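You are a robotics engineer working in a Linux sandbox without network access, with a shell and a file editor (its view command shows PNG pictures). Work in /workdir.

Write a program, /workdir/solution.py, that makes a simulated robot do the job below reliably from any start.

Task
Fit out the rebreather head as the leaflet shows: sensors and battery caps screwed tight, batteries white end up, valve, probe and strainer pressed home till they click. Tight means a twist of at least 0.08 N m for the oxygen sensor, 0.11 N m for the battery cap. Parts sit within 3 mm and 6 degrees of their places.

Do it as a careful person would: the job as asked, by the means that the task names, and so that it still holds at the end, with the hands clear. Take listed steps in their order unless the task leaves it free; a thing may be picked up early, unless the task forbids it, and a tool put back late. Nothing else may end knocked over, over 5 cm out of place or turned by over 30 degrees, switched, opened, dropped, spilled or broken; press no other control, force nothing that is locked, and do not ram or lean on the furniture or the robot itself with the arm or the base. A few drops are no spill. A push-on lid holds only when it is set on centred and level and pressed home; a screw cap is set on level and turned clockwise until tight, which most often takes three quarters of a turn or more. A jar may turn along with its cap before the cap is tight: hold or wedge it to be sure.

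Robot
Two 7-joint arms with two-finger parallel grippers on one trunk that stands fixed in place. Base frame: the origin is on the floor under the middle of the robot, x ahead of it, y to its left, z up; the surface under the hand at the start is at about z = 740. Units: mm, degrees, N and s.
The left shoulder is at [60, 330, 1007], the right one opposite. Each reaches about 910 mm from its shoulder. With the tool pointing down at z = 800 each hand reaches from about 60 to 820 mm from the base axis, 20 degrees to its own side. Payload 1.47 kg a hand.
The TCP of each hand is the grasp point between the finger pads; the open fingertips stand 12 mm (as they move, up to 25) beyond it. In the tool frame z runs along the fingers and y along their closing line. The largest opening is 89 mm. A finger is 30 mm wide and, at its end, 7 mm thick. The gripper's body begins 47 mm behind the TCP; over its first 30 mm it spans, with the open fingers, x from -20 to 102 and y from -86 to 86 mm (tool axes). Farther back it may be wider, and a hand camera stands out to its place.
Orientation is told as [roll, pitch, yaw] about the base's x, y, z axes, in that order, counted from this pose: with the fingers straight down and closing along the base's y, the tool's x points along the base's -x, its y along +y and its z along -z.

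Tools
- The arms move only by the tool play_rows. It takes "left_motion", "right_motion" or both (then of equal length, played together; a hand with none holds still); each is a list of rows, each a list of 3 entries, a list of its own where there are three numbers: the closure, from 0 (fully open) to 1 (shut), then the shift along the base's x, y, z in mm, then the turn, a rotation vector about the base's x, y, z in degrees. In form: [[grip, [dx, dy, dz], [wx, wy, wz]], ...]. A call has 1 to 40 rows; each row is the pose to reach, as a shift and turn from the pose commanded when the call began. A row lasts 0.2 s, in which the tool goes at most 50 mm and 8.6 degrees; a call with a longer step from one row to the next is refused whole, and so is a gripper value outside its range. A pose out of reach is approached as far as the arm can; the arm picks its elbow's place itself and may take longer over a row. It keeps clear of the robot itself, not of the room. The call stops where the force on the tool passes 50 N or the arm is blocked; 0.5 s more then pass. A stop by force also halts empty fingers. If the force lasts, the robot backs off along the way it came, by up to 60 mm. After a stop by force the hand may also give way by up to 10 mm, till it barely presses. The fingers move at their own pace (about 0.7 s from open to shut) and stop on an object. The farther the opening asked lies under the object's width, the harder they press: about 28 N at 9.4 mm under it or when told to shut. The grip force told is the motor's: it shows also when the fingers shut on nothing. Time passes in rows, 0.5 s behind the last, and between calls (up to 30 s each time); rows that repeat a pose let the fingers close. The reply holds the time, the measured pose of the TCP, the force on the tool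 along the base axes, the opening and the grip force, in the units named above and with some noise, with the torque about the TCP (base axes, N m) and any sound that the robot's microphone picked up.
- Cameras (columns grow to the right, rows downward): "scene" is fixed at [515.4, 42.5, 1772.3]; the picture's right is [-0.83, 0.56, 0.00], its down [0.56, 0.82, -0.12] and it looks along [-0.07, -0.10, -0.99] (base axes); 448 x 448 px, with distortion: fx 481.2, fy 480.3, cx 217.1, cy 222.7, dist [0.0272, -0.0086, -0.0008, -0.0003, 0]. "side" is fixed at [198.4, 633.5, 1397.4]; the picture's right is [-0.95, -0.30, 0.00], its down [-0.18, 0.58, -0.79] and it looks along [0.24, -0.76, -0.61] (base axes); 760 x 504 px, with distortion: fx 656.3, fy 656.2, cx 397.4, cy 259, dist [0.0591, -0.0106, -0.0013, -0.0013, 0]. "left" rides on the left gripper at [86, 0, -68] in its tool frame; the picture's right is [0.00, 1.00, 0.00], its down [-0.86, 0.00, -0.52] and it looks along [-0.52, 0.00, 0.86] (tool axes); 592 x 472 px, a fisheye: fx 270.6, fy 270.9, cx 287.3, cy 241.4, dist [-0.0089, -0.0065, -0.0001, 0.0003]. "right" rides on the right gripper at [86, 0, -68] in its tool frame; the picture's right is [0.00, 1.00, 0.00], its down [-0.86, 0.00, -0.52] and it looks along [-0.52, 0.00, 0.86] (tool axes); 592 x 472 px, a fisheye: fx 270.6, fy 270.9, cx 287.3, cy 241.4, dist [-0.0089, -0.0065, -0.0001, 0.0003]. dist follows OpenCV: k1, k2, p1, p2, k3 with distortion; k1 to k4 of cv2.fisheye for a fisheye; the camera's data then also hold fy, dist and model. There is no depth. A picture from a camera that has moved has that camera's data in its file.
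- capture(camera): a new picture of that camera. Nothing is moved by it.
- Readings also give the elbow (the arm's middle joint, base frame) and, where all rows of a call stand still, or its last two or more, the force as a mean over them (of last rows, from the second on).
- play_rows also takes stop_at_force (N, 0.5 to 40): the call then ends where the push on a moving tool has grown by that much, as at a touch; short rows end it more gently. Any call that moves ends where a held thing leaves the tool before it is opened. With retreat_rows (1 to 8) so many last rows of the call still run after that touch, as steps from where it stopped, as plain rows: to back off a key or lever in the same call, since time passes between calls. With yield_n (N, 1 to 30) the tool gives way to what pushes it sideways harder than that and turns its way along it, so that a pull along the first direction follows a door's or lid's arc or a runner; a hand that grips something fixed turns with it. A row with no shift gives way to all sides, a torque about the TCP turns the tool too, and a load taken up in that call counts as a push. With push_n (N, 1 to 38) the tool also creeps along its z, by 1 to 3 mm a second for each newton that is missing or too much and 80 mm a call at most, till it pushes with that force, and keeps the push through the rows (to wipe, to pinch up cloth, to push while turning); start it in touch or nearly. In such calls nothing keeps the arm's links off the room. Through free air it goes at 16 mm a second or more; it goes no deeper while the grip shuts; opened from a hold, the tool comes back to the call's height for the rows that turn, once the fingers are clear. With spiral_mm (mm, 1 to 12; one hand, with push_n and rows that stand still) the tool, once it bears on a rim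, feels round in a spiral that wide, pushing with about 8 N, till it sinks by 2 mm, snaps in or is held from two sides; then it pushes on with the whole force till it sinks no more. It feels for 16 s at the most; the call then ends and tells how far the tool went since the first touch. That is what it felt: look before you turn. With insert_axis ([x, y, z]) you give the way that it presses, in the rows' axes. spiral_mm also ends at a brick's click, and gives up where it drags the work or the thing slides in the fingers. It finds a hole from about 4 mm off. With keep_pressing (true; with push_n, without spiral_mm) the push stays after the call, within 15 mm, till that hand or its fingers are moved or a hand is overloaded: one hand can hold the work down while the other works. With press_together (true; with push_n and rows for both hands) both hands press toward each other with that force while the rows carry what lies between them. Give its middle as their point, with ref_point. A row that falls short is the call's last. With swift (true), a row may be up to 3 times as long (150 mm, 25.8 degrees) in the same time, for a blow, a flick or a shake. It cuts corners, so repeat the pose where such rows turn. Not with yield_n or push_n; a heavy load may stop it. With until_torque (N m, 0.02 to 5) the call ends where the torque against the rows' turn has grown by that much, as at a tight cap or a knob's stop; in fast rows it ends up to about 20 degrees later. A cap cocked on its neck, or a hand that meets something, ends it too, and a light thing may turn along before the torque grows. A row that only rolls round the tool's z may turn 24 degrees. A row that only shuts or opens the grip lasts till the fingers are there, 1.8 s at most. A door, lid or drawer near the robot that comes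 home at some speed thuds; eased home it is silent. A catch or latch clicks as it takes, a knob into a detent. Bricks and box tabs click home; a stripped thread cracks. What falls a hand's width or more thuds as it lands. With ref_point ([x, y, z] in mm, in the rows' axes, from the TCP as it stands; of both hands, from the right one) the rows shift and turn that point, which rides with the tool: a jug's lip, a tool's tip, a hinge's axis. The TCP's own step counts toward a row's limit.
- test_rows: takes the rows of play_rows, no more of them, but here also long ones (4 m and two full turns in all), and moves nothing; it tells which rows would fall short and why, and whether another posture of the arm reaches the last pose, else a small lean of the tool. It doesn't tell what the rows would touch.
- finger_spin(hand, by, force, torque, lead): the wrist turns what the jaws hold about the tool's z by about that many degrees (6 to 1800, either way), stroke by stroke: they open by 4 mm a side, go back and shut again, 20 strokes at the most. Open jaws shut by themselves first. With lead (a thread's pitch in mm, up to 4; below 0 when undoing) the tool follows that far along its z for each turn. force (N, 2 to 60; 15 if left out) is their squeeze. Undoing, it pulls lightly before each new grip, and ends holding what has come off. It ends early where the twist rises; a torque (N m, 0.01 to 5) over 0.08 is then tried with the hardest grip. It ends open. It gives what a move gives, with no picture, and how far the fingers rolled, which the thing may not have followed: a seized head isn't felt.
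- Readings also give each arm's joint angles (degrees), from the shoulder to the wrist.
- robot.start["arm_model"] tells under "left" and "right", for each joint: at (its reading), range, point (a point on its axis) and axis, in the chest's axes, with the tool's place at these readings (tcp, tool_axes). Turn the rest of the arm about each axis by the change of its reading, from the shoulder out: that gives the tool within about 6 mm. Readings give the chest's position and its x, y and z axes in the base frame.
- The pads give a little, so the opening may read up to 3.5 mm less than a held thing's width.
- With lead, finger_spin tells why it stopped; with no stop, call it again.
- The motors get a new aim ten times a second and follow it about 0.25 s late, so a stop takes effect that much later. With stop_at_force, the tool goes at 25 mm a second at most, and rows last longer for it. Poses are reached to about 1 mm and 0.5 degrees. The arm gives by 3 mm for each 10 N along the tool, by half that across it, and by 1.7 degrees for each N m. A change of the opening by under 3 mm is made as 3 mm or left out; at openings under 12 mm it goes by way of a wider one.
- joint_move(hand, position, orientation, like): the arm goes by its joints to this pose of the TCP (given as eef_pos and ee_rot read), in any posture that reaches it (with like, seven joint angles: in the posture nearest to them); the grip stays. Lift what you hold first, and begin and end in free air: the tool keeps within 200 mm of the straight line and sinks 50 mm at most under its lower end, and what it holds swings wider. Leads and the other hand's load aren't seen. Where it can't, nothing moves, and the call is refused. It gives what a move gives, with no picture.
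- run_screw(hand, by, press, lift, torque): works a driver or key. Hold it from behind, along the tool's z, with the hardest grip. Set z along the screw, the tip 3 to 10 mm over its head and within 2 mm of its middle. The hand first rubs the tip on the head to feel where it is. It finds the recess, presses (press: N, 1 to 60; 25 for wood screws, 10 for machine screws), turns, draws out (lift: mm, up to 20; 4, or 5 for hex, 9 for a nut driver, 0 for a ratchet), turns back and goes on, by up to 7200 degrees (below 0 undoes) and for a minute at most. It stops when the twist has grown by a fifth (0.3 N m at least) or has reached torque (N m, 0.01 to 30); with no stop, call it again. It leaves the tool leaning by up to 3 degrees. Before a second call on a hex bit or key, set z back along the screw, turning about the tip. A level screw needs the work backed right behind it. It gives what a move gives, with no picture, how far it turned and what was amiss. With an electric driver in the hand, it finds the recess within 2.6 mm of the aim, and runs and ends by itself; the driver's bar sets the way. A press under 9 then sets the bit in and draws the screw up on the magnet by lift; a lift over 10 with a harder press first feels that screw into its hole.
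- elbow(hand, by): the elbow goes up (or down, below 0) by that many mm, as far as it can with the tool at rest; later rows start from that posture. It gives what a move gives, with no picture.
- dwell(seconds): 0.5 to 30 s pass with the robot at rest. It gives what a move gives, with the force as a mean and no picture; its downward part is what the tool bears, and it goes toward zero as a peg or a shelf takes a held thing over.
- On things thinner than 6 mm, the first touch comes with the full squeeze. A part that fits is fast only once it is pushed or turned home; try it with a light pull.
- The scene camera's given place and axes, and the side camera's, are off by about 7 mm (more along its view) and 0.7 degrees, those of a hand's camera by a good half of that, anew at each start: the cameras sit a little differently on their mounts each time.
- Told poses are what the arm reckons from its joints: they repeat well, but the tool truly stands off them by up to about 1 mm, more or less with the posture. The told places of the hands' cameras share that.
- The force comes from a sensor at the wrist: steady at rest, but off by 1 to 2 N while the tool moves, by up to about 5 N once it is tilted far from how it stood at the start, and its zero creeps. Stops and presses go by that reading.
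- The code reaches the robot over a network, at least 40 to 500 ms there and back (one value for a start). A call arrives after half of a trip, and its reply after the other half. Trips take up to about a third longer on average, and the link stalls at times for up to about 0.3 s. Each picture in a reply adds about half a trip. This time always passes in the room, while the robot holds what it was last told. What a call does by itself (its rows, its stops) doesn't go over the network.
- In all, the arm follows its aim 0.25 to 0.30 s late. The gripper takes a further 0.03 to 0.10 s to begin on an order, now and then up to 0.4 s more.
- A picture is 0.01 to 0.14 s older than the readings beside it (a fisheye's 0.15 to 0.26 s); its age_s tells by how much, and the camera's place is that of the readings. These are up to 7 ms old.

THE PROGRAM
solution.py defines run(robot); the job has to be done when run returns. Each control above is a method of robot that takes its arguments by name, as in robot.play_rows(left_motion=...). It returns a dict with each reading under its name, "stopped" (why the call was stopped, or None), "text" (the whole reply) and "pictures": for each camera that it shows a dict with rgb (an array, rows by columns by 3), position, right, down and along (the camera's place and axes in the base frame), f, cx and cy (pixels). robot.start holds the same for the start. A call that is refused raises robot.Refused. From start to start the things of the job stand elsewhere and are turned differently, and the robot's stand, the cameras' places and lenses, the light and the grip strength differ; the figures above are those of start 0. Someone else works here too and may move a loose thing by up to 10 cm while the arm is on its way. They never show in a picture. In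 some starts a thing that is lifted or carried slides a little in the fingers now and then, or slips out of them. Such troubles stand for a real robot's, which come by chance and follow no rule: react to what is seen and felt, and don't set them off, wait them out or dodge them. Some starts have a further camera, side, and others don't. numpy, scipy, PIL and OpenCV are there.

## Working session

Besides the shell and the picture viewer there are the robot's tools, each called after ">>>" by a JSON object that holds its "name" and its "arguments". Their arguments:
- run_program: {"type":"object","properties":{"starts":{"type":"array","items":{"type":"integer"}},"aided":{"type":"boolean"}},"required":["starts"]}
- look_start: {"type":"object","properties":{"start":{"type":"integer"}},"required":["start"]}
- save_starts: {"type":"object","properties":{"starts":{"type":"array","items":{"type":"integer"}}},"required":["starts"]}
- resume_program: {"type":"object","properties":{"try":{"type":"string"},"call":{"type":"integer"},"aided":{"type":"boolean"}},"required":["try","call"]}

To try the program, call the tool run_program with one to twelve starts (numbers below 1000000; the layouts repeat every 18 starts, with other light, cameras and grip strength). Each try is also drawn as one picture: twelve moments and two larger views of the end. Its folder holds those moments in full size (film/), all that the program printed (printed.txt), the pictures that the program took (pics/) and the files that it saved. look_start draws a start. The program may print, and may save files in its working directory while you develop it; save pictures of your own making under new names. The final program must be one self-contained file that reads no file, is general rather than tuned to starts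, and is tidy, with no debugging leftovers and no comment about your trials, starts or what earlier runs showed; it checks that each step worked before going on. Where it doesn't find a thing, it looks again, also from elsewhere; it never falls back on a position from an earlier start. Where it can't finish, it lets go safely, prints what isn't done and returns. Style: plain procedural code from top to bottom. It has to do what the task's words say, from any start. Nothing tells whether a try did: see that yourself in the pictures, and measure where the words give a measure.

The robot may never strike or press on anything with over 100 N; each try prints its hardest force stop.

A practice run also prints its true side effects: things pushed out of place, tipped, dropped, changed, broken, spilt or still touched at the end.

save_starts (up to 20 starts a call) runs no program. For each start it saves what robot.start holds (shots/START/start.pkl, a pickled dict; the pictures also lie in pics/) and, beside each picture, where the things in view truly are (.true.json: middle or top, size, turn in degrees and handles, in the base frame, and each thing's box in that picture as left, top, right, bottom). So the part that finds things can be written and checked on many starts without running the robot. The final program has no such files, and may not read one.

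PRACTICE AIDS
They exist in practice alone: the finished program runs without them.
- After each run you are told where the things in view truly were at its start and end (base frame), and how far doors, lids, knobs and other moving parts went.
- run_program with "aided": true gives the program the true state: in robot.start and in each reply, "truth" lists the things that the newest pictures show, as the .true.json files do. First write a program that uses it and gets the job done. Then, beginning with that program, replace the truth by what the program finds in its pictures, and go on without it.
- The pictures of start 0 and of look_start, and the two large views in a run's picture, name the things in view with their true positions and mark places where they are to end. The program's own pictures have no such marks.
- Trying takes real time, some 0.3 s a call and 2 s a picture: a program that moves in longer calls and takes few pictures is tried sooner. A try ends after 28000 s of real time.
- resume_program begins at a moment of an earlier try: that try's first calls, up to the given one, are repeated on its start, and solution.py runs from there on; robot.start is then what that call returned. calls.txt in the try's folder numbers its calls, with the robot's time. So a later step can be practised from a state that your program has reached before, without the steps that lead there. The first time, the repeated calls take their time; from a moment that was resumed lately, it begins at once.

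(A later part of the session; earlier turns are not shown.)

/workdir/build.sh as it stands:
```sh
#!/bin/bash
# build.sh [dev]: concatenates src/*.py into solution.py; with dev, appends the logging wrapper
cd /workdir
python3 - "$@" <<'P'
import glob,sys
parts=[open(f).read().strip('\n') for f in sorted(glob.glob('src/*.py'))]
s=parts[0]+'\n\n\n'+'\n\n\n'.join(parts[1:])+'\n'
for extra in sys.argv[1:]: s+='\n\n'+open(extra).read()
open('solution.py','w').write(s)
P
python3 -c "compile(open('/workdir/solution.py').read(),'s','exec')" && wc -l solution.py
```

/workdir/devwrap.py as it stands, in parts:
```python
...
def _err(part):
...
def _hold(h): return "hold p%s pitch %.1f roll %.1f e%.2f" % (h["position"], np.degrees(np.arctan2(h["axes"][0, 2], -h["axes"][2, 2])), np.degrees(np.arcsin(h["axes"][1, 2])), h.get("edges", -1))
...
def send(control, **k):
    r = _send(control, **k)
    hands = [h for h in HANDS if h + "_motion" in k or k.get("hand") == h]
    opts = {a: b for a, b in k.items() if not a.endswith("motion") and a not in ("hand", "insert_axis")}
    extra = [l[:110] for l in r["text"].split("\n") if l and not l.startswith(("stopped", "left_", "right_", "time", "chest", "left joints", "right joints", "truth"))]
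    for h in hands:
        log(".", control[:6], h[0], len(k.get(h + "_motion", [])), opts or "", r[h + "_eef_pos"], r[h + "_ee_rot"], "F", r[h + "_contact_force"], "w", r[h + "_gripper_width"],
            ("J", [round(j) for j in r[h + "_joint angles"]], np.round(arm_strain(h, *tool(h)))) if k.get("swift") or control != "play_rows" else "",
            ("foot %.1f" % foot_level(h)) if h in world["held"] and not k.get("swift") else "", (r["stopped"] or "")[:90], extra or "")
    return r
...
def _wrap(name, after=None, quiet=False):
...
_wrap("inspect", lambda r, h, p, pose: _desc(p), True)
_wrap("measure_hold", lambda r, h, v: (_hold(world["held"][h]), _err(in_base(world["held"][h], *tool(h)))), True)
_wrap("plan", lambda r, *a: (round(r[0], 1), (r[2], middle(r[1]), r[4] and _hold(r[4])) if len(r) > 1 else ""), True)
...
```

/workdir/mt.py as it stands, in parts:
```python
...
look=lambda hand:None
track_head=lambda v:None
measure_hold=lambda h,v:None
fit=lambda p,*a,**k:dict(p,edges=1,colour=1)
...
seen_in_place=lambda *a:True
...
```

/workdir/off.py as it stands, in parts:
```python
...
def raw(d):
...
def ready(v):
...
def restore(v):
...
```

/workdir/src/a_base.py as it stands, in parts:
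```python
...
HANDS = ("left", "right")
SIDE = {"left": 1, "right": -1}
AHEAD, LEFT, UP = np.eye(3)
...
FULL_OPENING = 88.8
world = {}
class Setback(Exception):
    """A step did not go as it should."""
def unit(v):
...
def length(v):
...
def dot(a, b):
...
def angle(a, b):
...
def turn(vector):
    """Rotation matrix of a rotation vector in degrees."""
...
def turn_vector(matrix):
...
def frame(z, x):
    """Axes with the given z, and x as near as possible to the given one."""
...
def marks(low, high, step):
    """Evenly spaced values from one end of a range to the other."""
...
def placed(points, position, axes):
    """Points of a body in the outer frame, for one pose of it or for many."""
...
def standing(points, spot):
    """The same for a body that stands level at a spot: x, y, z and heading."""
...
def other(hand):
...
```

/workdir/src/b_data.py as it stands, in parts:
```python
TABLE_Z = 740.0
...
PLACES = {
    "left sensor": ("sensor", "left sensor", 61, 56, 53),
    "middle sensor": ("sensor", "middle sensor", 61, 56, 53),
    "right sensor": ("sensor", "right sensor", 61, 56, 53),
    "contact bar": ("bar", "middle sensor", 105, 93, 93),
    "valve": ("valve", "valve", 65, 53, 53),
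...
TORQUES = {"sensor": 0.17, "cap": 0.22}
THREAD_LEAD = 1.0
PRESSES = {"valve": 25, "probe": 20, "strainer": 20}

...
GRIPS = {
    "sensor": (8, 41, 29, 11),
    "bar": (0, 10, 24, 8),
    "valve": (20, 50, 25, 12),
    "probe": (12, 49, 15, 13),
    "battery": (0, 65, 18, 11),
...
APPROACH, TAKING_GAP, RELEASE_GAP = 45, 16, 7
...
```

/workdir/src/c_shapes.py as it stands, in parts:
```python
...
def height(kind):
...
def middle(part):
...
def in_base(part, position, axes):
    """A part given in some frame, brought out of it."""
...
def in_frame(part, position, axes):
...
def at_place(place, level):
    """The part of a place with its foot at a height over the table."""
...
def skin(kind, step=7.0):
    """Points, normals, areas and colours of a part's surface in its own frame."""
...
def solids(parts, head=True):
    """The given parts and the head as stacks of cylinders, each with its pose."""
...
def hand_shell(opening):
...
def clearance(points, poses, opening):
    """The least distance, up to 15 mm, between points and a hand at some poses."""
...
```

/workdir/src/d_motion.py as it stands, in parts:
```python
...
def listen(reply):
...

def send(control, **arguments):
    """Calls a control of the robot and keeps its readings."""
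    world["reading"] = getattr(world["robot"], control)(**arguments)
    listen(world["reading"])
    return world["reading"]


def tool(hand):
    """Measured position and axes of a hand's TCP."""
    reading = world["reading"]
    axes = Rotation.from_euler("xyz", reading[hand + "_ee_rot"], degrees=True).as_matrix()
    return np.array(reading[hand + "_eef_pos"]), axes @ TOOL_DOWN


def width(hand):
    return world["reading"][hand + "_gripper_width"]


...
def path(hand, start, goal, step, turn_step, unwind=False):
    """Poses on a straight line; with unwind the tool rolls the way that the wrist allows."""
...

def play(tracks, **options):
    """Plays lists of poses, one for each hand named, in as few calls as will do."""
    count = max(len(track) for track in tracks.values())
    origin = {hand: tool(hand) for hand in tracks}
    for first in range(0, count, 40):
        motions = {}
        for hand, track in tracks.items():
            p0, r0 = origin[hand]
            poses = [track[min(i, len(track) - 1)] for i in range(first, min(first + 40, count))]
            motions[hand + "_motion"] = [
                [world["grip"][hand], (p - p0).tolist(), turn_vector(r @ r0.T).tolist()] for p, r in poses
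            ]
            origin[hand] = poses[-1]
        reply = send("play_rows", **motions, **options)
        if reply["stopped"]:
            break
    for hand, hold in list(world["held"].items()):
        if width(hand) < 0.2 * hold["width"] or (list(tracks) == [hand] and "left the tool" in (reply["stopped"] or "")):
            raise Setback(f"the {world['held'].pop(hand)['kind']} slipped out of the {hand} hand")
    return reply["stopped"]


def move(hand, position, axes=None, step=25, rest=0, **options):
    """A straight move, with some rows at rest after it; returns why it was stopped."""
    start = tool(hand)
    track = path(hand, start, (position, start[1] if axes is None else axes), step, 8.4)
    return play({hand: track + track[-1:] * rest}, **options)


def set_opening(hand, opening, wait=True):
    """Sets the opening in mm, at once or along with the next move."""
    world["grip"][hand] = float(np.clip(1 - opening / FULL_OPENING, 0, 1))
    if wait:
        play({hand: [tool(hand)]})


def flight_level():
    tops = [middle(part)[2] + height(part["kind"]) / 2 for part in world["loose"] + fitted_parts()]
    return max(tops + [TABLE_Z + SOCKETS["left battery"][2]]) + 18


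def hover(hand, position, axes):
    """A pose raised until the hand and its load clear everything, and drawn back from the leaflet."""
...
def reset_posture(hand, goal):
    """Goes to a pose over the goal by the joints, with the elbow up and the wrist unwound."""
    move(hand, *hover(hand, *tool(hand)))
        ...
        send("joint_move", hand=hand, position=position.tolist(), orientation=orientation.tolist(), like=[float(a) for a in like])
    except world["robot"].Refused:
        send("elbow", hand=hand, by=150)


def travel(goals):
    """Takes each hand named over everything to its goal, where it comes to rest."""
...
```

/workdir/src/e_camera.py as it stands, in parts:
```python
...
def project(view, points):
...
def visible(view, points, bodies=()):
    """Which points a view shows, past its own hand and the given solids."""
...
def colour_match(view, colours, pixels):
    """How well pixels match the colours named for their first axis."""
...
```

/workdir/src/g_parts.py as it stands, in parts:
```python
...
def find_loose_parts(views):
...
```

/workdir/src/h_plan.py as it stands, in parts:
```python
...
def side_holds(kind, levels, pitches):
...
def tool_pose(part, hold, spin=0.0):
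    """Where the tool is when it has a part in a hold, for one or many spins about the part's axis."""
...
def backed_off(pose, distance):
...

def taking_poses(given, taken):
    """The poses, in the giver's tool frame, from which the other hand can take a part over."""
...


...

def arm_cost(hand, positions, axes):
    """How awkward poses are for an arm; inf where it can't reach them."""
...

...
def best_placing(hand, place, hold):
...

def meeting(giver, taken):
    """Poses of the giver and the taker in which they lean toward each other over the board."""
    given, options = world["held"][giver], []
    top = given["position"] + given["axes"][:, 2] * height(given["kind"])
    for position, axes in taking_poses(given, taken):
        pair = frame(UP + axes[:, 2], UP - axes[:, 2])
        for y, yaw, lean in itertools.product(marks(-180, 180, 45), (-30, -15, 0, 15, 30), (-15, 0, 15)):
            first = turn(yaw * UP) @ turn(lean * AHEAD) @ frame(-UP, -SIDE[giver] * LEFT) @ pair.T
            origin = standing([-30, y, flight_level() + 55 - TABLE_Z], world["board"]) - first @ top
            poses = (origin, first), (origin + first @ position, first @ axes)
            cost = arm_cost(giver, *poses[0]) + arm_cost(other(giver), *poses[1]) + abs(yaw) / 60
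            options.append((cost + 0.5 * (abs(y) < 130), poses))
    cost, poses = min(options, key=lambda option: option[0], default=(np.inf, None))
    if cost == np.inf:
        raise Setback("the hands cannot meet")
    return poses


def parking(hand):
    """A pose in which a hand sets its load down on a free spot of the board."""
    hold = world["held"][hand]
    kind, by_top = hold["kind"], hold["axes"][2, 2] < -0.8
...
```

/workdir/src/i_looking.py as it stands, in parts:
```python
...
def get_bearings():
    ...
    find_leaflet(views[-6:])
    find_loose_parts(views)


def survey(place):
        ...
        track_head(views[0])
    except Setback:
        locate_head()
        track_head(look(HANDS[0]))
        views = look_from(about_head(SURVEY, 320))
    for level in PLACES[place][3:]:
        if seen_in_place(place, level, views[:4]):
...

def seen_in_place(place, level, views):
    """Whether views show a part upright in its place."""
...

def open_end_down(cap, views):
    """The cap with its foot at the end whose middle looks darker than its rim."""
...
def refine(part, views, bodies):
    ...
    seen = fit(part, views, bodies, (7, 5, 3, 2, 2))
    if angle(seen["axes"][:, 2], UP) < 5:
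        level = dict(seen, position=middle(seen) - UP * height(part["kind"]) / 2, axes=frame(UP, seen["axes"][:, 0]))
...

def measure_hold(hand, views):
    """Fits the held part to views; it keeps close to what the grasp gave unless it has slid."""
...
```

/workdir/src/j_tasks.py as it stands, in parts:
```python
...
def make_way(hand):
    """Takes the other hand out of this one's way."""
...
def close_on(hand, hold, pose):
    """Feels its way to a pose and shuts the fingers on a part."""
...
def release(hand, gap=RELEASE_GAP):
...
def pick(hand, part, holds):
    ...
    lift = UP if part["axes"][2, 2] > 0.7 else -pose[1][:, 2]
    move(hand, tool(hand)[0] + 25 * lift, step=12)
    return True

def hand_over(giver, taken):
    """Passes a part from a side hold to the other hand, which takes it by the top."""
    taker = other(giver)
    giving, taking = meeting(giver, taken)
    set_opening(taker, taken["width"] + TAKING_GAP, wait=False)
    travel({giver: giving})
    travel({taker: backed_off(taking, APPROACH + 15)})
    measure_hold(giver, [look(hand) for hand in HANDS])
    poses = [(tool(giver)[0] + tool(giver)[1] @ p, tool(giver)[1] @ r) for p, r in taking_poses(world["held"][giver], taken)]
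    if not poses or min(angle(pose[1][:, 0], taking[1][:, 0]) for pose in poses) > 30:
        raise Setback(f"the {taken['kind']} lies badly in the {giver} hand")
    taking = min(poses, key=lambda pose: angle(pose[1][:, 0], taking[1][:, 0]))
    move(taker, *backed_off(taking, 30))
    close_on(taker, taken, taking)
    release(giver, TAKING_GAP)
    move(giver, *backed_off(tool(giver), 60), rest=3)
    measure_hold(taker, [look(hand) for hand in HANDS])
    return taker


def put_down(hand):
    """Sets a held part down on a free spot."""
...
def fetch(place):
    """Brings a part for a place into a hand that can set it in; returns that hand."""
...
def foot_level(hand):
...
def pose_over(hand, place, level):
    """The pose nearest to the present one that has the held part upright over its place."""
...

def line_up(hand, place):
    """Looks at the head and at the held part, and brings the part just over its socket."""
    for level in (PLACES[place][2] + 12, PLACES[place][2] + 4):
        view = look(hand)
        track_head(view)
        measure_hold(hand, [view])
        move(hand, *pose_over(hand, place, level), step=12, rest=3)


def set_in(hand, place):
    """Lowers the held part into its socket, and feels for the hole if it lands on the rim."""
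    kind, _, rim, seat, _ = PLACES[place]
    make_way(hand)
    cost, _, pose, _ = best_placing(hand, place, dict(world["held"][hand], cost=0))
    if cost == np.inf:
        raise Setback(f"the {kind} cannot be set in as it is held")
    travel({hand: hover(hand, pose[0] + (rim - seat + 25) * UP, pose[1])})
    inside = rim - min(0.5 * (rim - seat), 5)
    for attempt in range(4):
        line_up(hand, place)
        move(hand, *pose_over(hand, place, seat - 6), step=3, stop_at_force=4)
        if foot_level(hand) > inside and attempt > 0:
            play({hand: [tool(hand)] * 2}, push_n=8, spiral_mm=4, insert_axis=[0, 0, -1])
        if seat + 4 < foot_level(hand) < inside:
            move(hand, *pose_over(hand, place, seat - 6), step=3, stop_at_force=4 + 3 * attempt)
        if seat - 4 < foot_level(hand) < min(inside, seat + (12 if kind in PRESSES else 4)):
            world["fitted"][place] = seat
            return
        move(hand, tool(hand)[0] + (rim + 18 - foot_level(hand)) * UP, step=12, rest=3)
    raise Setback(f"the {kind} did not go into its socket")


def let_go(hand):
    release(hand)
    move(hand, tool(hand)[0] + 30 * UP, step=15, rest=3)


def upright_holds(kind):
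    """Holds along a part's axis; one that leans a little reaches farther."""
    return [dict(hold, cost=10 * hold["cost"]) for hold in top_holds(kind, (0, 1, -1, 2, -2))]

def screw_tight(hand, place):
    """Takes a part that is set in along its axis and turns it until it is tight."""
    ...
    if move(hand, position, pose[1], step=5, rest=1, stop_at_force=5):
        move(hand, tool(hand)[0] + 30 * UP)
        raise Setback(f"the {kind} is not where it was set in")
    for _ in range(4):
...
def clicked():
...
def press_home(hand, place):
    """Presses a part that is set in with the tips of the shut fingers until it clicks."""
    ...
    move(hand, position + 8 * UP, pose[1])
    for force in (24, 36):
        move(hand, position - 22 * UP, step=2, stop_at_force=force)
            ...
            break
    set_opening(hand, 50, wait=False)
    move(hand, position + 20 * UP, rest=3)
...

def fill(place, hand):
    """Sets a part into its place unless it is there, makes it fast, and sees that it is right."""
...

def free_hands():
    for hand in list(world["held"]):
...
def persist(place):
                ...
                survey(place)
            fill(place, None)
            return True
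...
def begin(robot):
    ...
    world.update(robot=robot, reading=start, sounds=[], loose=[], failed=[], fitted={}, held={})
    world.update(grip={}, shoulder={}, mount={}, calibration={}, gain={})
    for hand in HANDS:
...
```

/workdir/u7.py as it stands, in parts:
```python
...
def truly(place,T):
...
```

```bash
cd /workdir
python3 - <<'E'
def sub(f,a,b,new):
    s=open(f).read(); i=s.index(a); j=s.index(b,i) if b else len(s)
    open(f,'w').write(s[:i]+new+s[j:])
def rep(f,a,b):
    s=open(f).read(); assert s.count(a)==1,(f,a,s.count(a)); open(f,'w').write(s.replace(a,b))
f='src/d_motion.py'
sub(f,'def send(','def tool(','''def send(control, **arguments):
    """Calls a control of the robot and keeps its readings."""
    try:
        world["reading"] = getattr(world["robot"], control)(**arguments)
    except world["robot"].Refused as refusal:
        raise Setback(f"{control} was refused: {refusal}")
    world["commanded"].pop(arguments.get("hand"), None)
    listen(world["reading"])
    return world["reading"]


''')
rep(f,'def width(hand):','''def commanded(hand):
    """The pose from which a hand's next rows count."""
    return world["commanded"].get(hand) or tool(hand)


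def note_arrival(hand, pose):
    """The readings scatter about the commanded pose, so they correct it only in part unless it was missed."""
    position, axes = tool(hand)
    shift, twist = position - pose[0], turn_vector(axes @ pose[1].T)
    share = 0.3 if length(shift) < 1.3 and length(twist) < 0.8 and not world["reading"]["stopped"] else 1
    world["commanded"][hand] = pose[0] + share * shift, turn(share * twist) @ pose[1]


def width(hand):''')
sub(f,'def play(','def flight_level','''def play(tracks, **options):
    """Plays lists of poses, one for each hand named, in as few calls as will do; returns why it was stopped."""
    count = max(len(track) for track in tracks.values())
    tracks = {hand: track + track[-1:] * (count - len(track)) for hand, track in tracks.items()}
    for first in range(0, count, 40):
        motions = {}
        for hand, track in tracks.items():
            p0, r0 = commanded(hand)
            steps = [((p - p0).tolist(), turn_vector(r @ r0.T).tolist()) for p, r in track[first : first + 40]]
            motions[hand + "_motion"] = [[world["grip"][hand], shift, twist] for shift, twist in steps]
        stopped = send("play_rows", **motions, **options)["stopped"]
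        for hand, track in tracks.items():
            note_arrival(hand, track[: first + 40][-1])
        if stopped:
            break
    for hand, hold in list(world["held"].items()):
        if width(hand) < 0.2 * hold["width"] or (list(tracks) == [hand] and "left the tool" in (stopped or "")):
            raise Setback(f"the {world['held'].pop(hand)['kind']} slipped out of the {hand} hand")
    return stopped


def move(hand, position, axes=None, step=25, rest=0, **options):
    """A straight move, with some rows at rest after it; returns why it was stopped."""
    start = commanded(hand)
    track = path(hand, start, (position, start[1] if axes is None else axes), step, 8.4)
    return play({hand: track + track[-1:] * rest}, **options)


def shift_by(hand, shift, **options):
    return move(hand, commanded(hand)[0] + shift, **options)


def stay(hand, rows, **options):
    return play({hand: [commanded(hand)] * rows}, **options)


def push(hand, depth, force):
    """Pushes down, giving way to the sides, until a force is met, and takes the load off again."""
    if not shift_by(hand, -depth * UP, step=2, stop_at_force=force, yield_n=2):
        stay(hand, 3, yield_n=1.5)


def set_opening(hand, opening, wait=True):
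    """Sets the opening in mm, at once or along with the next move."""
    world["grip"][hand] = float(np.clip(1 - opening / FULL_OPENING, 0, 1))
    if wait:
        stay(hand, 1)


''')
rep(f,'    except world["robot"].Refused:\n        send("elbow"','    except Setback:\n        send("elbow"')

f='src/h_plan.py'
sub(f,'def taking_poses(','def arm_cost','''def taking_pose(given, taken, spin):
    """The pose, in the giver's tool frame, in which the other hand takes a part over; None if there is no room."""
    pose = tool_pose(dict(given, kind="bar", axes=frame(given["axes"][:, 2], LEFT)), taken, spin)
    giver, openings = hand_shell(given["width"]), taken["width"] + np.array([0, TAKING_GAP])
    return pose if all(clearance(giver, [pose, backed_off(pose, 25)], opening) > 1.8 for opening in openings) else None


def deepest_taking(given, taken, spin):
    """The hold by the top that is as deep as the giver's fingers allow, and the pose for it."""
    for short in marks(0, 6, 1):
        hold = dict(taken, position=taken["position"] - short * taken["axes"][:, 2], cost=short / 2)
        pose = taking_pose(given, hold, spin)
        if pose:
            return hold, pose
    return None, None


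def giving_holds(kind, taken):
    """The side holds that leave room for the other hand at the part's top."""
    low, top, _, depth = GRIPS[kind]
    levels = [level for level in top - depth - np.array([0, 9, 15, 18, 21, 24, 30]) if level > low - 7]
    holds = side_holds(kind, levels, (80, 90, 100, 112, 125, 140))
    return [hold for hold in holds if taking_pose(hold, taken, 0) or taking_pose(hold, taken, 180)]


''')
sub(f,'def meeting(','def parking','''def meeting(giver, taken):
    """Poses of the giver and the taker in which they lean toward each other over the board, and the taker's spin."""
    given, options = world["held"][giver], []
    top = given["position"] + given["axes"][:, 2] * height(given["kind"])
    for spin in (0, 180):
        hold, pose = deepest_taking(given, taken, spin)
        stances = itertools.product(marks(-180, 180, 45), (-30, -15, 0, 15, 30), (-15, 0, 15))
        for y, yaw, lean in stances if hold else ():
            pair = frame(UP + pose[1][:, 2], UP - pose[1][:, 2])
            axes = turn(yaw * UP) @ turn(lean * AHEAD) @ frame(-UP, -SIDE[giver] * LEFT) @ pair.T
            origin = standing([-30, y, flight_level() + 55 - TABLE_Z], world["board"]) - axes @ top
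            giving, taking = (origin, axes), (origin + axes @ pose[0], axes @ pose[1])
            cost = arm_cost(giver, *giving) + arm_cost(other(giver), *taking) + hold["cost"]
            options.append((cost + abs(yaw) / 60 + 0.5 * (abs(y) < 130), giving, taking, spin))
    cost, *way = min(options, key=lambda option: option[0], default=(np.inf,))
    if cost == np.inf:
        raise Setback("the hands cannot meet")
    return way


''')

f='src/i_looking.py'
sub(f,'    for level in PLACES[place][3:]:','    find_loose_parts(views)\n    if place','''    if seen_in_place(place, views):
        world["fitted"][place] = PLACES[place][3]
''')
sub(f,'def seen_in_place(','def open_end_down','''def seen_in_place(place, views):
    """Whether views show a part in its socket: it has its colours there, and doesn't stand on the rim."""
    others = solids([at_place(*item) for item in world["fitted"].items() if item[0] != place])
    leeway = (0.5, 0.5, 0.2, 0.5, 0.5, 0.5)
    on_rim, *inside = (fit(at_place(place, level), views, others, (3, 2, 2), leeway) for level in PLACES[place][2:])
    part = max(inside, key=lambda part: part["edges"])
    points, normals, areas, colours = skin(part["kind"], 4.0)
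    points, normals = placed(points + 0.6 * normals, part["position"], part["axes"]), normals @ part["axes"].T
    areas, bodies = areas * ~np.isin(colours, ("steel", "dark")), others + solids([part], head=False)
    matched, shown = 0, 1
    for view in views:
        weights = np.maximum(dot(normals, unit(view["eye"] - points))[:, 0], 0) * areas * visible(view, points, bodies)
        matched, shown = matched + weights @ colour_match(view, colours, project(view, points)), shown + weights.sum()
    return matched / shown > 0.35 and part["edges"] > on_rim["edges"] - 0.08


''')
rep(f,'if angle(seen["axes"][:, 2], UP) < 5:','if angle(seen["axes"][:, 2], UP) < 10:')
sub(f,'def measure_hold(',None,'''def follow_side_hold(hand, views):
    """Sees from both hands whether a part has slid in a side hold, and corrects the hold if so."""
    position, axes = tool(hand)
    part = in_base(world["held"][hand], position, axes)
    steady = fit(part, views, (), (5, 3, 2, 2), (0.2, 0.3, 0.2, 0.3, 0.3, 0.3), axes)
    slid = fit(part, views, (), (14, 9, 5, 3, 2, 2), (8, 0.5, 8, 1, 15, 1), axes)
    far = length(middle(slid) - middle(part)) > 3 or angle(slid["axes"][:, 2], part["axes"][:, 2]) > 5
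    if far and slid["edges"] > steady["edges"] + 0.08:
        world["held"][hand] = in_frame(slid, position, axes)


def follow_top_hold(view):
    """Corrects the hold on an upright part. One view shows how it has slid along its axis and tipped between the pads."""
    hand, (position, axes) = view["hand"], view["tool"]
    part = in_base(world["held"][hand], position, axes)
    leeway = (0.01, 0.3, 8, 0.3, 3 if height(part["kind"]) > 40 else 0.3, 0.1)
    basis, pads = frame(-part["axes"][:, 2], axes[:, 0]), position + 17 * axes[:, 2]
    near, far = (fit(part, [view], (), reaches, leeway, basis, pads) for reaches in ((5, 3, 2, 2), (16, 9, 5, 3, 2, 2)))
    seen = far if far["edges"] > near["edges"] + 0.05 else near
    if seen["edges"] < 0.3:
        raise Setback(f"the {part['kind']} is not seen in the {hand} hand")
    world["held"][hand] = in_frame(seen, position, axes)
''')

f='src/j_tasks.py'
rep(f,'move(hand, tool(hand)[0] + 25 * lift, step=12)','shift_by(hand, 25 * lift, step=12)')
sub(f,'def hand_over(','def put_down','''def hand_over(giver, taken):
    """Passes a part from a side hold to the other hand, which takes it by the top."""
    taker = other(giver)
    giving, taking, spin = meeting(giver, taken)
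    set_opening(taker, taken["width"] + TAKING_GAP, wait=False)
    travel({giver: giving})
    travel({taker: backed_off(taking, APPROACH + 15)})
    follow_side_hold(giver, [look(hand) for hand in HANDS])
    hold, pose = deepest_taking(world["held"][giver], taken, spin)
    if hold is None:
        raise Setback(f"the {taken['kind']} lies badly in the {giver} hand")
    position, axes = tool(giver)
    taking = position + axes @ pose[0], axes @ pose[1]
    move(taker, *backed_off(taking, 30))
    close_on(taker, hold, taking)
    release(giver, TAKING_GAP)
    move(giver, *backed_off(tool(giver), 60))
    return taker


''')
sub(f,'def line_up(','def upright_holds','''def line_up(hand, place):
    """Looks at the head and at the held part, and brings the part just over its socket."""
    for level in (PLACES[place][2] + 14, PLACES[place][2] + 5):
        view = look(hand)
        track_head(view)
        follow_top_hold(view)
        move(hand, *pose_over(hand, place, level), step=12, rest=3)


def gauge_on_rim(hand, place):
    """A touch on the rim tells how far the part stands out of the hand, which its camera cannot."""
    hold, excess = world["held"][hand], foot_level(hand) - PLACES[place][2]
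    sight = hold["position"] - world["mount"][hand][0]
    if 2 < abs(excess) < 8:
        hold["position"] = hold["position"] - excess * sight / (sight @ hold["axes"][:, 2])


def set_in(hand, place):
    """Lowers the held part into its socket, and feels for the hole if it lands on the rim."""
    kind, _, rim, seat, _ = PLACES[place]
    make_way(hand)
    cost, _, pose, _ = best_placing(hand, place, dict(world["held"][hand], cost=0))
    if cost == np.inf:
        raise Setback(f"the {kind} cannot be set in as it is held")
    travel({hand: hover(hand, pose[0] + (rim - seat + 25) * UP, pose[1])})
    inside = rim - min(0.5 * (rim - seat), 5)
    for attempt in range(5):
        line_up(hand, place)
        move(hand, *pose_over(hand, place, seat - 8), step=2.5, stop_at_force=3.5)
        if foot_level(hand) > inside and attempt % 2:
            stay(hand, 2, push_n=8, spiral_mm=3, insert_axis=[0, 0, -1])
            stay(hand, 3, yield_n=1.5)
        elif foot_level(hand) > inside:
            gauge_on_rim(hand, place)
        if foot_level(hand) < inside and (kind in PRESSES or foot_level(hand) > seat + 2.5):
            force = PRESSES.get(kind, 8)
            push(hand, foot_level(hand) - seat + 6 + force, force)
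        if foot_level(hand) < min(inside, seat + (8 if kind in PRESSES else 4)):
            world["fitted"][place] = seat
            return
        shift_by(hand, (rim + 20 - foot_level(hand)) * UP, step=12, rest=3)
    raise Setback(f"the {kind} did not go into its socket")


def let_go(hand):
    release(hand)
    shift_by(hand, 30 * UP, step=15, rest=3)


''')
rep(f,'        move(hand, tool(hand)[0] + 30 * UP)\n        raise','        shift_by(hand, 30 * UP)\n        raise')
sub(f,'    for force in (24, 36):','    set_opening(hand, 50','''    for force in (26, 34):
        push(hand, 24 + force, force)
        move(hand, position + 8 * UP, pose[1])
        if clicked():
            break
''')
sub(f,'def fill(','def free_hands','''def fill(place):
    """Sets a part into its place unless it is there, makes it fast, and sees that it is right."""
    kind, hand = PLACES[place][0], None
    if place not in world["fitted"]:
        hand = fetch(place)
        world["sounds"].clear()
        set_in(hand, place)
        let_go(hand)
    if kind in TORQUES:
        hand = screw_tight(hand, place)
    if kind in PRESSES and not clicked():
        hand = press_home(hand, place)
    if hand:
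        view = look(hand)
        track_head(view)
        if not seen_in_place(place, [view]):
            raise Setback(f"the {kind} is not seen in its place")


''')
rep(f,'fill(place, None)','fill(place)')
rep(f,'world.update(grip={}, ','world.update(grip={}, commanded={}, ')
rep('src/b_data.py','PRESSES = {"valve": 25, "probe": 20, "strainer": 20}','PRESSES = {"valve": 25, "probe": 21, "strainer": 19}')
f='devwrap.py'
rep(f,'''_wrap("measure_hold", lambda r, h, v: (_hold(world["held"][h]), _err(in_base(world["held"][h], *tool(h)))), True)''',
'''_wrap("follow_side_hold", lambda r, h, v: (_hold(world["held"][h]), _err(in_base(world["held"][h], *tool(h)))), True)
_wrap("follow_top_hold", lambda r, v: (_hold(world["held"][v["hand"]]), _err(in_base(world["held"][v["hand"]], *v["tool"]))), True)
_wrap("gauge_on_rim", lambda r, h, p: _hold(world["held"][h]), True)
def _off(h):
    p = in_base(world["held"][h], *tool(h))["position"]
    d = min((p - at_place(q, 0)["position"] for q in PLACES if PLACES[q][0] == world["held"][h]["kind"]), key=lambda d: length(d[:2]))
    return str((d * [1, 1, 0] @ tool(h)[1])[:2]) if length(d[:2]) < 12 else ""''')
rep(f,'("foot %.1f" % foot_level(h))','("foot %.1f %s" % (foot_level(h), _off(h)))')
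E
cat mock.py | head -120; cat mt.py
```

```text
"""kinematic mock: checks rows, tracks poses"""
import pickle,numpy as np
from scipy.spatial.transform import Rotation as Ro
D=np.diag([-1.,1,-1])
class Mock:
    class Refused(Exception): pass
    def __init__(s,n):
        s.start=pickle.load(open(f'/workdir/shots/{n}/start.pkl','rb')); s.r={k:v for k,v in s.start.items() if k not in('pictures','arm_model')}; s.r['text']=''
        s.P={h:np.array(s.r[h+'_eef_pos']) for h in('left','right')}; s.R={h:Ro.from_euler('xyz',s.r[h+'_ee_rot'],degrees=True).as_matrix()@D for h in s.P}
        s.hook=None; s.G=None
    def reply(s):
        s.r=dict(s.r)
        for h in s.P:
            s.r[h+'_eef_pos']=s.P[h].round(2).tolist(); s.r[h+'_ee_rot']=Ro.from_matrix(s.R[h]@D).as_euler('xyz',degrees=True).round(2).tolist()
            j=list(s.r[h+'_joint angles']); j[2]=0; j[6]=float(s.G['joint_senses'](h)[1]*s.G['arm_strain'](h,s.P[h],s.R[h])[1]); s.r[h+'_joint angles']=j
        return dict(s.r)
    def play_rows(s,**k):
        s.r['stopped']=None; s.r['text']=''; f=3 if k.get('swift') else 1
        for h in s.P:
            rows=k.get(h+'_motion')
            if not rows: continue
            assert 1<=len(rows)<=40
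            p0,R0=s.P[h],s.R[h]
            for g,d,w in rows:
                p=p0+d; R=Ro.from_rotvec(w,degrees=True).as_matrix()@R0
                assert np.linalg.norm(p-s.P[h])<=50*f and np.degrees(Ro.from_matrix(R@s.R[h].T).magnitude())<=8.6*f,(p-s.P[h],np.degrees(Ro.from_matrix(R@s.R[h].T).magnitude()))
                s.P[h],s.R[h]=p,R; s.r[h+'_gripper_width']=88.8*(1-g)
                if s.hook and s.hook(s,h,k): break
        s.r['time']+=0.7+0.2*len(k.get('left_motion') or k.get('right_motion'))
        return s.reply()
    def capture(s,camera): return dict(s.r,pictures=s.start['pictures'])
    def dwell(s,seconds): return s.reply()
    def finger_spin(s,**k): s.r['stopped']='the twist at the wrist rose to the torque asked for'; s.r['time']+=85; return s.reply()
    def joint_move(s,**k): raise s.Refused()
    def elbow(s,**k): return s.reply()
"""mock test of the whole flow with stub vision and collision checks"""
import os; os.environ['OMP_NUM_THREADS']=os.environ['OPENBLAS_NUM_THREADS']='1'
exec(open('/workdir/off.py').read())
from mock import Mock
from multiprocessing import Pool
import traceback,io,contextlib
W=pickle.load(open('worlds.pkl','rb'))
G=globals()
look=lambda hand:None
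track_head=lambda v:None
measure_hold=lambda h,v:None
fit=lambda p,*a,**k:dict(p,edges=1,colour=1)
rough_poses=lambda *a:[]
best_fit=lambda *a:None
open_end_down=lambda c,v:c
seen_in_place=lambda *a:True
clicked=lambda:True
survey=lambda p:None
ST={}
def stack(): return [f.name for f in traceback.extract_stack() if f.filename.startswith('/workdir/src')]
_close=close_on
def close_on(hand,hold,pose):
    ST['closing']=(hand,hold['width']); _close(hand,hold,pose); ST['closing']=None
_set_in=set_in
def set_in(hand,place):
    ST['place']=place; _set_in(hand,place); ST['place']=None
def wrap(n):
    f=G[n]
    def g(*a):
        print(n,[x for x in a if isinstance(x,str)],end='; '); return f(*a)
    G[n]=g
for n in('rearrange','put_down','reset_posture'): wrap(n)
def hook(s,h,k):
    w=s.r[h+'_gripper_width']
    if h in world['held']: w=max(w,world['held'][h]['width'])
    if ST.get('closing') and ST['closing'][0]==h: w=max(w,ST['closing'][1])
    s.r[h+'_gripper_width']=w
    stop=False
    if k.get('stop_at_force') and h in world['held']:
        part=in_base(world['held'][h],s.P[h],s.R[h])
        d=(world['head'][2]+PLACES[ST['place']][3]-part['position'][2]) if ST.get('place') else 751-shell(part)[:,2].min()
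        if d>0: s.P[h]=s.P[h]+d*UP; s.r['stopped']='force'; stop=True
    st=arm_strain(h,s.P[h],s.R[h])
    if st[0]>651 or abs(st[1])>170 or st[2]<20: ST['msgs'].setdefault(('reach',h,tuple(stack()[2:-2])),np.round(st).tolist())
    if (k.get('swift') or not k.get('stop_at_force')) and not k.get('push_n'):
        pts=obstacles(s.P[h],radius=260)
        c=clearance(pts,[(s.P[h],s.R[h])],w) if w>5 else 15
        if c<(4 if k.get('swift') else 1) and 'close_on' not in stack(): ST['msgs'].setdefault(('near',h,tuple(stack()[2:-2])),(round(c,1),s.P[h].round().tolist()))
        o=other(h); c=clearance(placed(hand_shell(round(s.r[o+'_gripper_width'])),s.P[o],s.R[o]),[(s.P[h],s.R[h])],w)
        if c<(14 if k.get('swift') else 1): ST['msgs'].setdefault(('hands',h,tuple(stack()[2:-2])),(round(c,1),s.P[h].round().tolist()))
    return stop
def one(n):
    out=io.StringIO(); ST.clear(); ST['msgs']={}; t=time.time()
    with contextlib.redirect_stdout(out):
        r=Mock(n); r.G=G; r.hook=hook; world.clear(); world.update(pickle.loads(pickle.dumps(W[n]))); world['robot']=r; world['reading']=r.reply()
        try:
            for place in PLACES:
                try: fill(place,None)
                except Setback as e: print('SETBACK',place,e,end='; '); world['held'].clear(); world['fitted'][place]=PLACES[place][4]
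            for hand in HANDS: travel({hand:rest_pose(hand)})
        except Exception: print(traceback.format_exc()[-700:])
    return '%d sim %.0f cpu %.0f: %s\n'%(n,r.r['time'],time.time()-t,out.getvalue())+''.join('     %s %s\n'%kv for kv in ST['msgs'].items())
with Pool(2) as P:
    for x in P.imap(one,eval(sys.argv[1])): print(x,end='',flush=True)
```

```bash
cd /workdir; cat > ed.py <<'E'
def sub(f,a,b,new):
    s=open(f).read(); i=s.index(a); j=s.index(b,i) if b else len(s)
    open(f,'w').write(s[:i]+new+s[j:])
def rep(f,a,b):
    s=open(f).read(); assert s.count(a)==1,(f,a,s.count(a)); open(f,'w').write(s.replace(a,b))
A,B,C,D,E,F,G,H,I,J=['src/'+n+'.py' for n in 'a_base b_data c_shapes d_motion e_camera f_scene g_parts h_plan i_looking j_tasks'.split()]
E
python3 - <<'E'
from ed import *
sub(J,'def gauge_on_rim(','def let_go','''def feel_for_hole(hand, place):
    """From a touch on the rim, searches for the hole; or, if the touch came at the wrong height, corrects the hold."""
    hold, excess = world["held"][hand], foot_level(hand) - PLACES[place][2]
    if abs(excess) < 2.7:
        stay(hand, 2, push_n=8, spiral_mm=3, insert_axis=[0, 0, -1])
        stay(hand, 3, yield_n=1.5)
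    elif abs(excess) < 8:
        sight = hold["position"] - world["mount"][hand][0]
        hold["position"] = hold["position"] - excess * sight / (sight @ hold["axes"][:, 2])


def set_in(hand, place):
    """Lowers the held part into its socket and pushes it to its seat."""
    kind, _, rim, seat, _ = PLACES[place]
    make_way(hand)
    cost, _, pose, _ = best_placing(hand, place, dict(world["held"][hand], cost=0))
    if cost == np.inf:
        raise Setback(f"the {kind} cannot be set in as it is held")
    travel({hand: hover(hand, pose[0] + (rim - seat + 25) * UP, pose[1])})
    inside = rim - min(0.5 * (rim - seat), 5)
    for _ in range(4):
        line_up(hand, place)
        move(hand, *pose_over(hand, place, seat - 8), step=2.5, stop_at_force=4)
        if foot_level(hand) > inside:
            feel_for_hole(hand, place)
        if seat - 4 < foot_level(hand) < inside:
            if kind in PRESSES or foot_level(hand) > seat + 2.5:
                force = PRESSES.get(kind, 8)
                push(hand, foot_level(hand) - seat + 6 + force, force)
            if foot_level(hand) < seat + (8 if kind in PRESSES else 4):
                world["fitted"][place] = seat
                return
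        shift_by(hand, (rim + 20 - foot_level(hand)) * UP, step=12, rest=3)
    raise Setback(f"the {kind} did not go into its socket")


''')
rep('devwrap.py','_wrap("gauge_on_rim"','_wrap("feel_for_hole"')
rep('mt.py','measure_hold=lambda h,v:None','follow_side_hold=lambda h,v:None\nfollow_top_hold=lambda v:None')
rep('mt.py','fill(place,None)','fill(place)')
rep('mt.py',"world['robot']=r;","world['robot']=r; world['commanded']={};")
E
time python3 mt.py "[0,1,3,5,7,13]"; python3 u7.py >/dev/null; cat > u8.py <<'E'
exec(open('/workdir/u7.py').read().split('res={}')[0])
res={}
for s in (0,3,7,9,10,14,17):
    V=raw(f'011_start{s}')
    for i,v in enumerate(V):
        if v['stack']==['fill']: vs=[v]; mode='one'
        elif v['stack']==['survey'] and V[i-1]['stack']!=['survey']: vs=V[i:i+6]; mode='sur'
        else: continue
        restore(vs[-1]); vs=[ready(dict(x)) for x in vs]; T=sum([x['truth'] for x in vs],[])
        fitted=[p for p in PLACES if truly(p,T)<3]; world['fitted']={p:PLACES[p][4] for p in fitted}
        track_head(vs[0])
        todo=[p for p in PLACES if p not in fitted]
        for place in fitted[-1:]+todo[:1]:
            r=seen_in_place(place,vs); res.setdefault((mode,place in fitted),[]).append(r)
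            if r!=(place in fitted): print(s,i,mode,place,r,truly(place,T))
for k in res: print(k,len(res[k]),np.mean(res[k]))
E
python3 u8.py
```

```text
0 sim 993 cpu 57: rearrange ['sensor']; put_down ['left']; rearrange ['valve']; put_down ['right']; 
1 sim 984 cpu 44: 
3 sim 1043 cpu 51: rearrange ['valve']; put_down ['left']; rearrange ['probe']; put_down ['right']; 
     ('reach', 'right', ('pick', 'make_way', 'travel')) [433.0, 177.0, 77.0]
5 sim 1002 cpu 43: rearrange ['sensor']; put_down ['left']; 
7 sim 989 cpu 38: rearrange ['sensor']; put_down ['left']; 
13 sim 989 cpu 41: rearrange ['valve']; put_down ['left']; 
0 69 one valve True 99
0 83 sur valve True 4.77920776550981
0 90 one probe True 99
7 61 one valve True 99
7 62 sur valve True 99
9 91 one valve True 99
9 94 sur valve True 99
9 109 one probe True 99
9 135 sur probe True 4.700953439644392
10 69 one valve True 99
10 76 sur valve True 99
10 86 sur valve True 99
10 96 sur valve True 99
10 106 sur valve True 99
10 116 sur valve True 99
14 61 one valve True 99
14 62 sur valve True 99
17 69 one valve True 99
17 80 one probe True 99
('one', True) 46 1.0
('one', False) 45 0.2
('sur', True) 29 1.0
('sur', False) 33 0.30303030303030304
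real	2m23.258s
user	4m30.323s
sys	0m1.865s
```

```bash
cd /workdir; python3 - <<'E'
from ed import *
sub(I,'    points, normals, areas, colours = skin(part["kind"], 4.0)','    matched, shown = 0, 1','''    points, normals, areas, colours = skin(part["kind"], 4.0)
    areas = areas * (points[:, 2] > 0.6 * height(part["kind"])) * (colours != "dark")
    points, normals = placed(points + 0.6 * normals, part["position"], part["axes"]), normals @ part["axes"].T
    bodies = others + solids([part], head=False)
''')
rep(I,'it has its colours there','its top has its colours there')
E
sed 's/return matched \/ shown > 0.35 and .*/return round(matched \/ shown,2), round(part["edges"] - on_rim["edges"],2)/' src/i_looking.py > /tmp/i2.py
sed -i 's/^res={}$/exec(open("\/tmp\/i2.py").read()); res={}/; s/res.setdefault((mode,place in fitted),\[\]).append(r)/res.setdefault((PLACES[place][0],mode,truly(place,T)<6),[]).append(r)/; /if r!=(place/d; s/^for k in res:.*/for k in sorted(res): print(k,len(res[k]),np.min(res[k],0).tolist(),np.max(res[k],0).tolist())/' u8.py; python3 u8.py
```

```text
('bar', 'one', False) 12 [0.0, -0.17000000178813934] [0.08, 0.07000000029802322]
('bar', 'one', np.True_) 6 [0.73, 0.5] [0.76, 0.6700000166893005]
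('bar', 'sur', False) 6 [0.03, 0.009999999776482582] [0.04, 0.05000000074505806]
('bar', 'sur', np.True_) 9 [0.71, 0.18000000715255737] [0.76, 0.5]
('battery', 'one', False) 3 [0.01, -0.10999999940395355] [0.05, 0.05000000074505806]
('battery', 'one', np.True_) 2 [0.55, 0.5] [0.81, 0.5299999713897705]
('battery', 'sur', False) 3 [0.05, 0.019999999552965164] [0.11, 0.10999999940395355]
('battery', 'sur', np.True_) 1 [0.49, 0.23000000417232513] [0.49, 0.23000000417232513]
('cap', 'one', False) 2 [0.0, 0.05000000074505806] [0.0, 0.05999999865889549]
('cap', 'one', np.True_) 2 [0.96, 0.44999998807907104] [0.98, 0.46000000834465027]
('probe', 'one', False) 3 [0.15, 0.14000000059604645] [0.32, 0.23000000417232513]
('probe', 'one', np.True_) 2 [0.6, 0.20000000298023224] [0.88, 0.25]
('probe', 'sur', False) 4 [0.04, 0.05999999865889549] [0.07, 0.12999999523162842]
('probe', 'sur', np.True_) 3 [0.79, 0.1599999964237213] [0.88, 0.23999999463558197]
('sensor', 'one', np.False_) 16 [0.0, -0.009999999776482582] [0.04, 0.23000000417232513]
('sensor', 'one', np.True_) 28 [0.81, 0.3100000023841858] [0.92, 0.4699999988079071]
('sensor', 'sur', np.False_) 10 [0.01, 0.019999999552965164] [0.01, 0.10000000149011612]
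('sensor', 'sur', np.True_) 12 [0.8, 0.25999999046325684] [0.85, 0.4399999976158142]
('sleeve', 'one', False) 1 [0.0, -0.019999999552965164] [0.0, -0.019999999552965164]
('sleeve', 'one', np.True_) 1 [0.96, 0.5899999737739563] [0.96, 0.5899999737739563]
('strainer', 'one', False) 1 [0.0, 0.05999999865889549] [0.0, 0.05999999865889549]
('strainer', 'one', np.True_) 1 [0.96, 0.36000001430511475] [0.96, 0.36000001430511475]
('tube', 'one', False) 1 [0.11, 0.10000000149011612] [0.11, 0.10000000149011612]
('tube', 'one', np.True_) 1 [0.79, 0.38999998569488525] [0.79, 0.38999998569488525]
('valve', 'one', False) 6 [0.0, -0.009999999776482582] [0.0, 0.11999999731779099]
('valve', 'one', np.True_) 3 [0.78, 0.15000000596046448] [0.98, 0.20999999344348907]
('valve', 'sur', False) 8 [0.0, 0.029999999329447746] [0.15, 0.05999999865889549]
('valve', 'sur', np.True_) 6 [0.69, 0.15000000596046448] [0.92, 0.4399999976158142]
```

```bash
cd /workdir; python3 - <<'E'
from ed import *
rep(I,'matched / shown > 0.35 and part["edges"] > on_rim["edges"] - 0.08','matched / shown > 0.38 and part["edges"] > on_rim["edges"]')
E
./build.sh devwrap.py
```

```text
1959 solution.py
```

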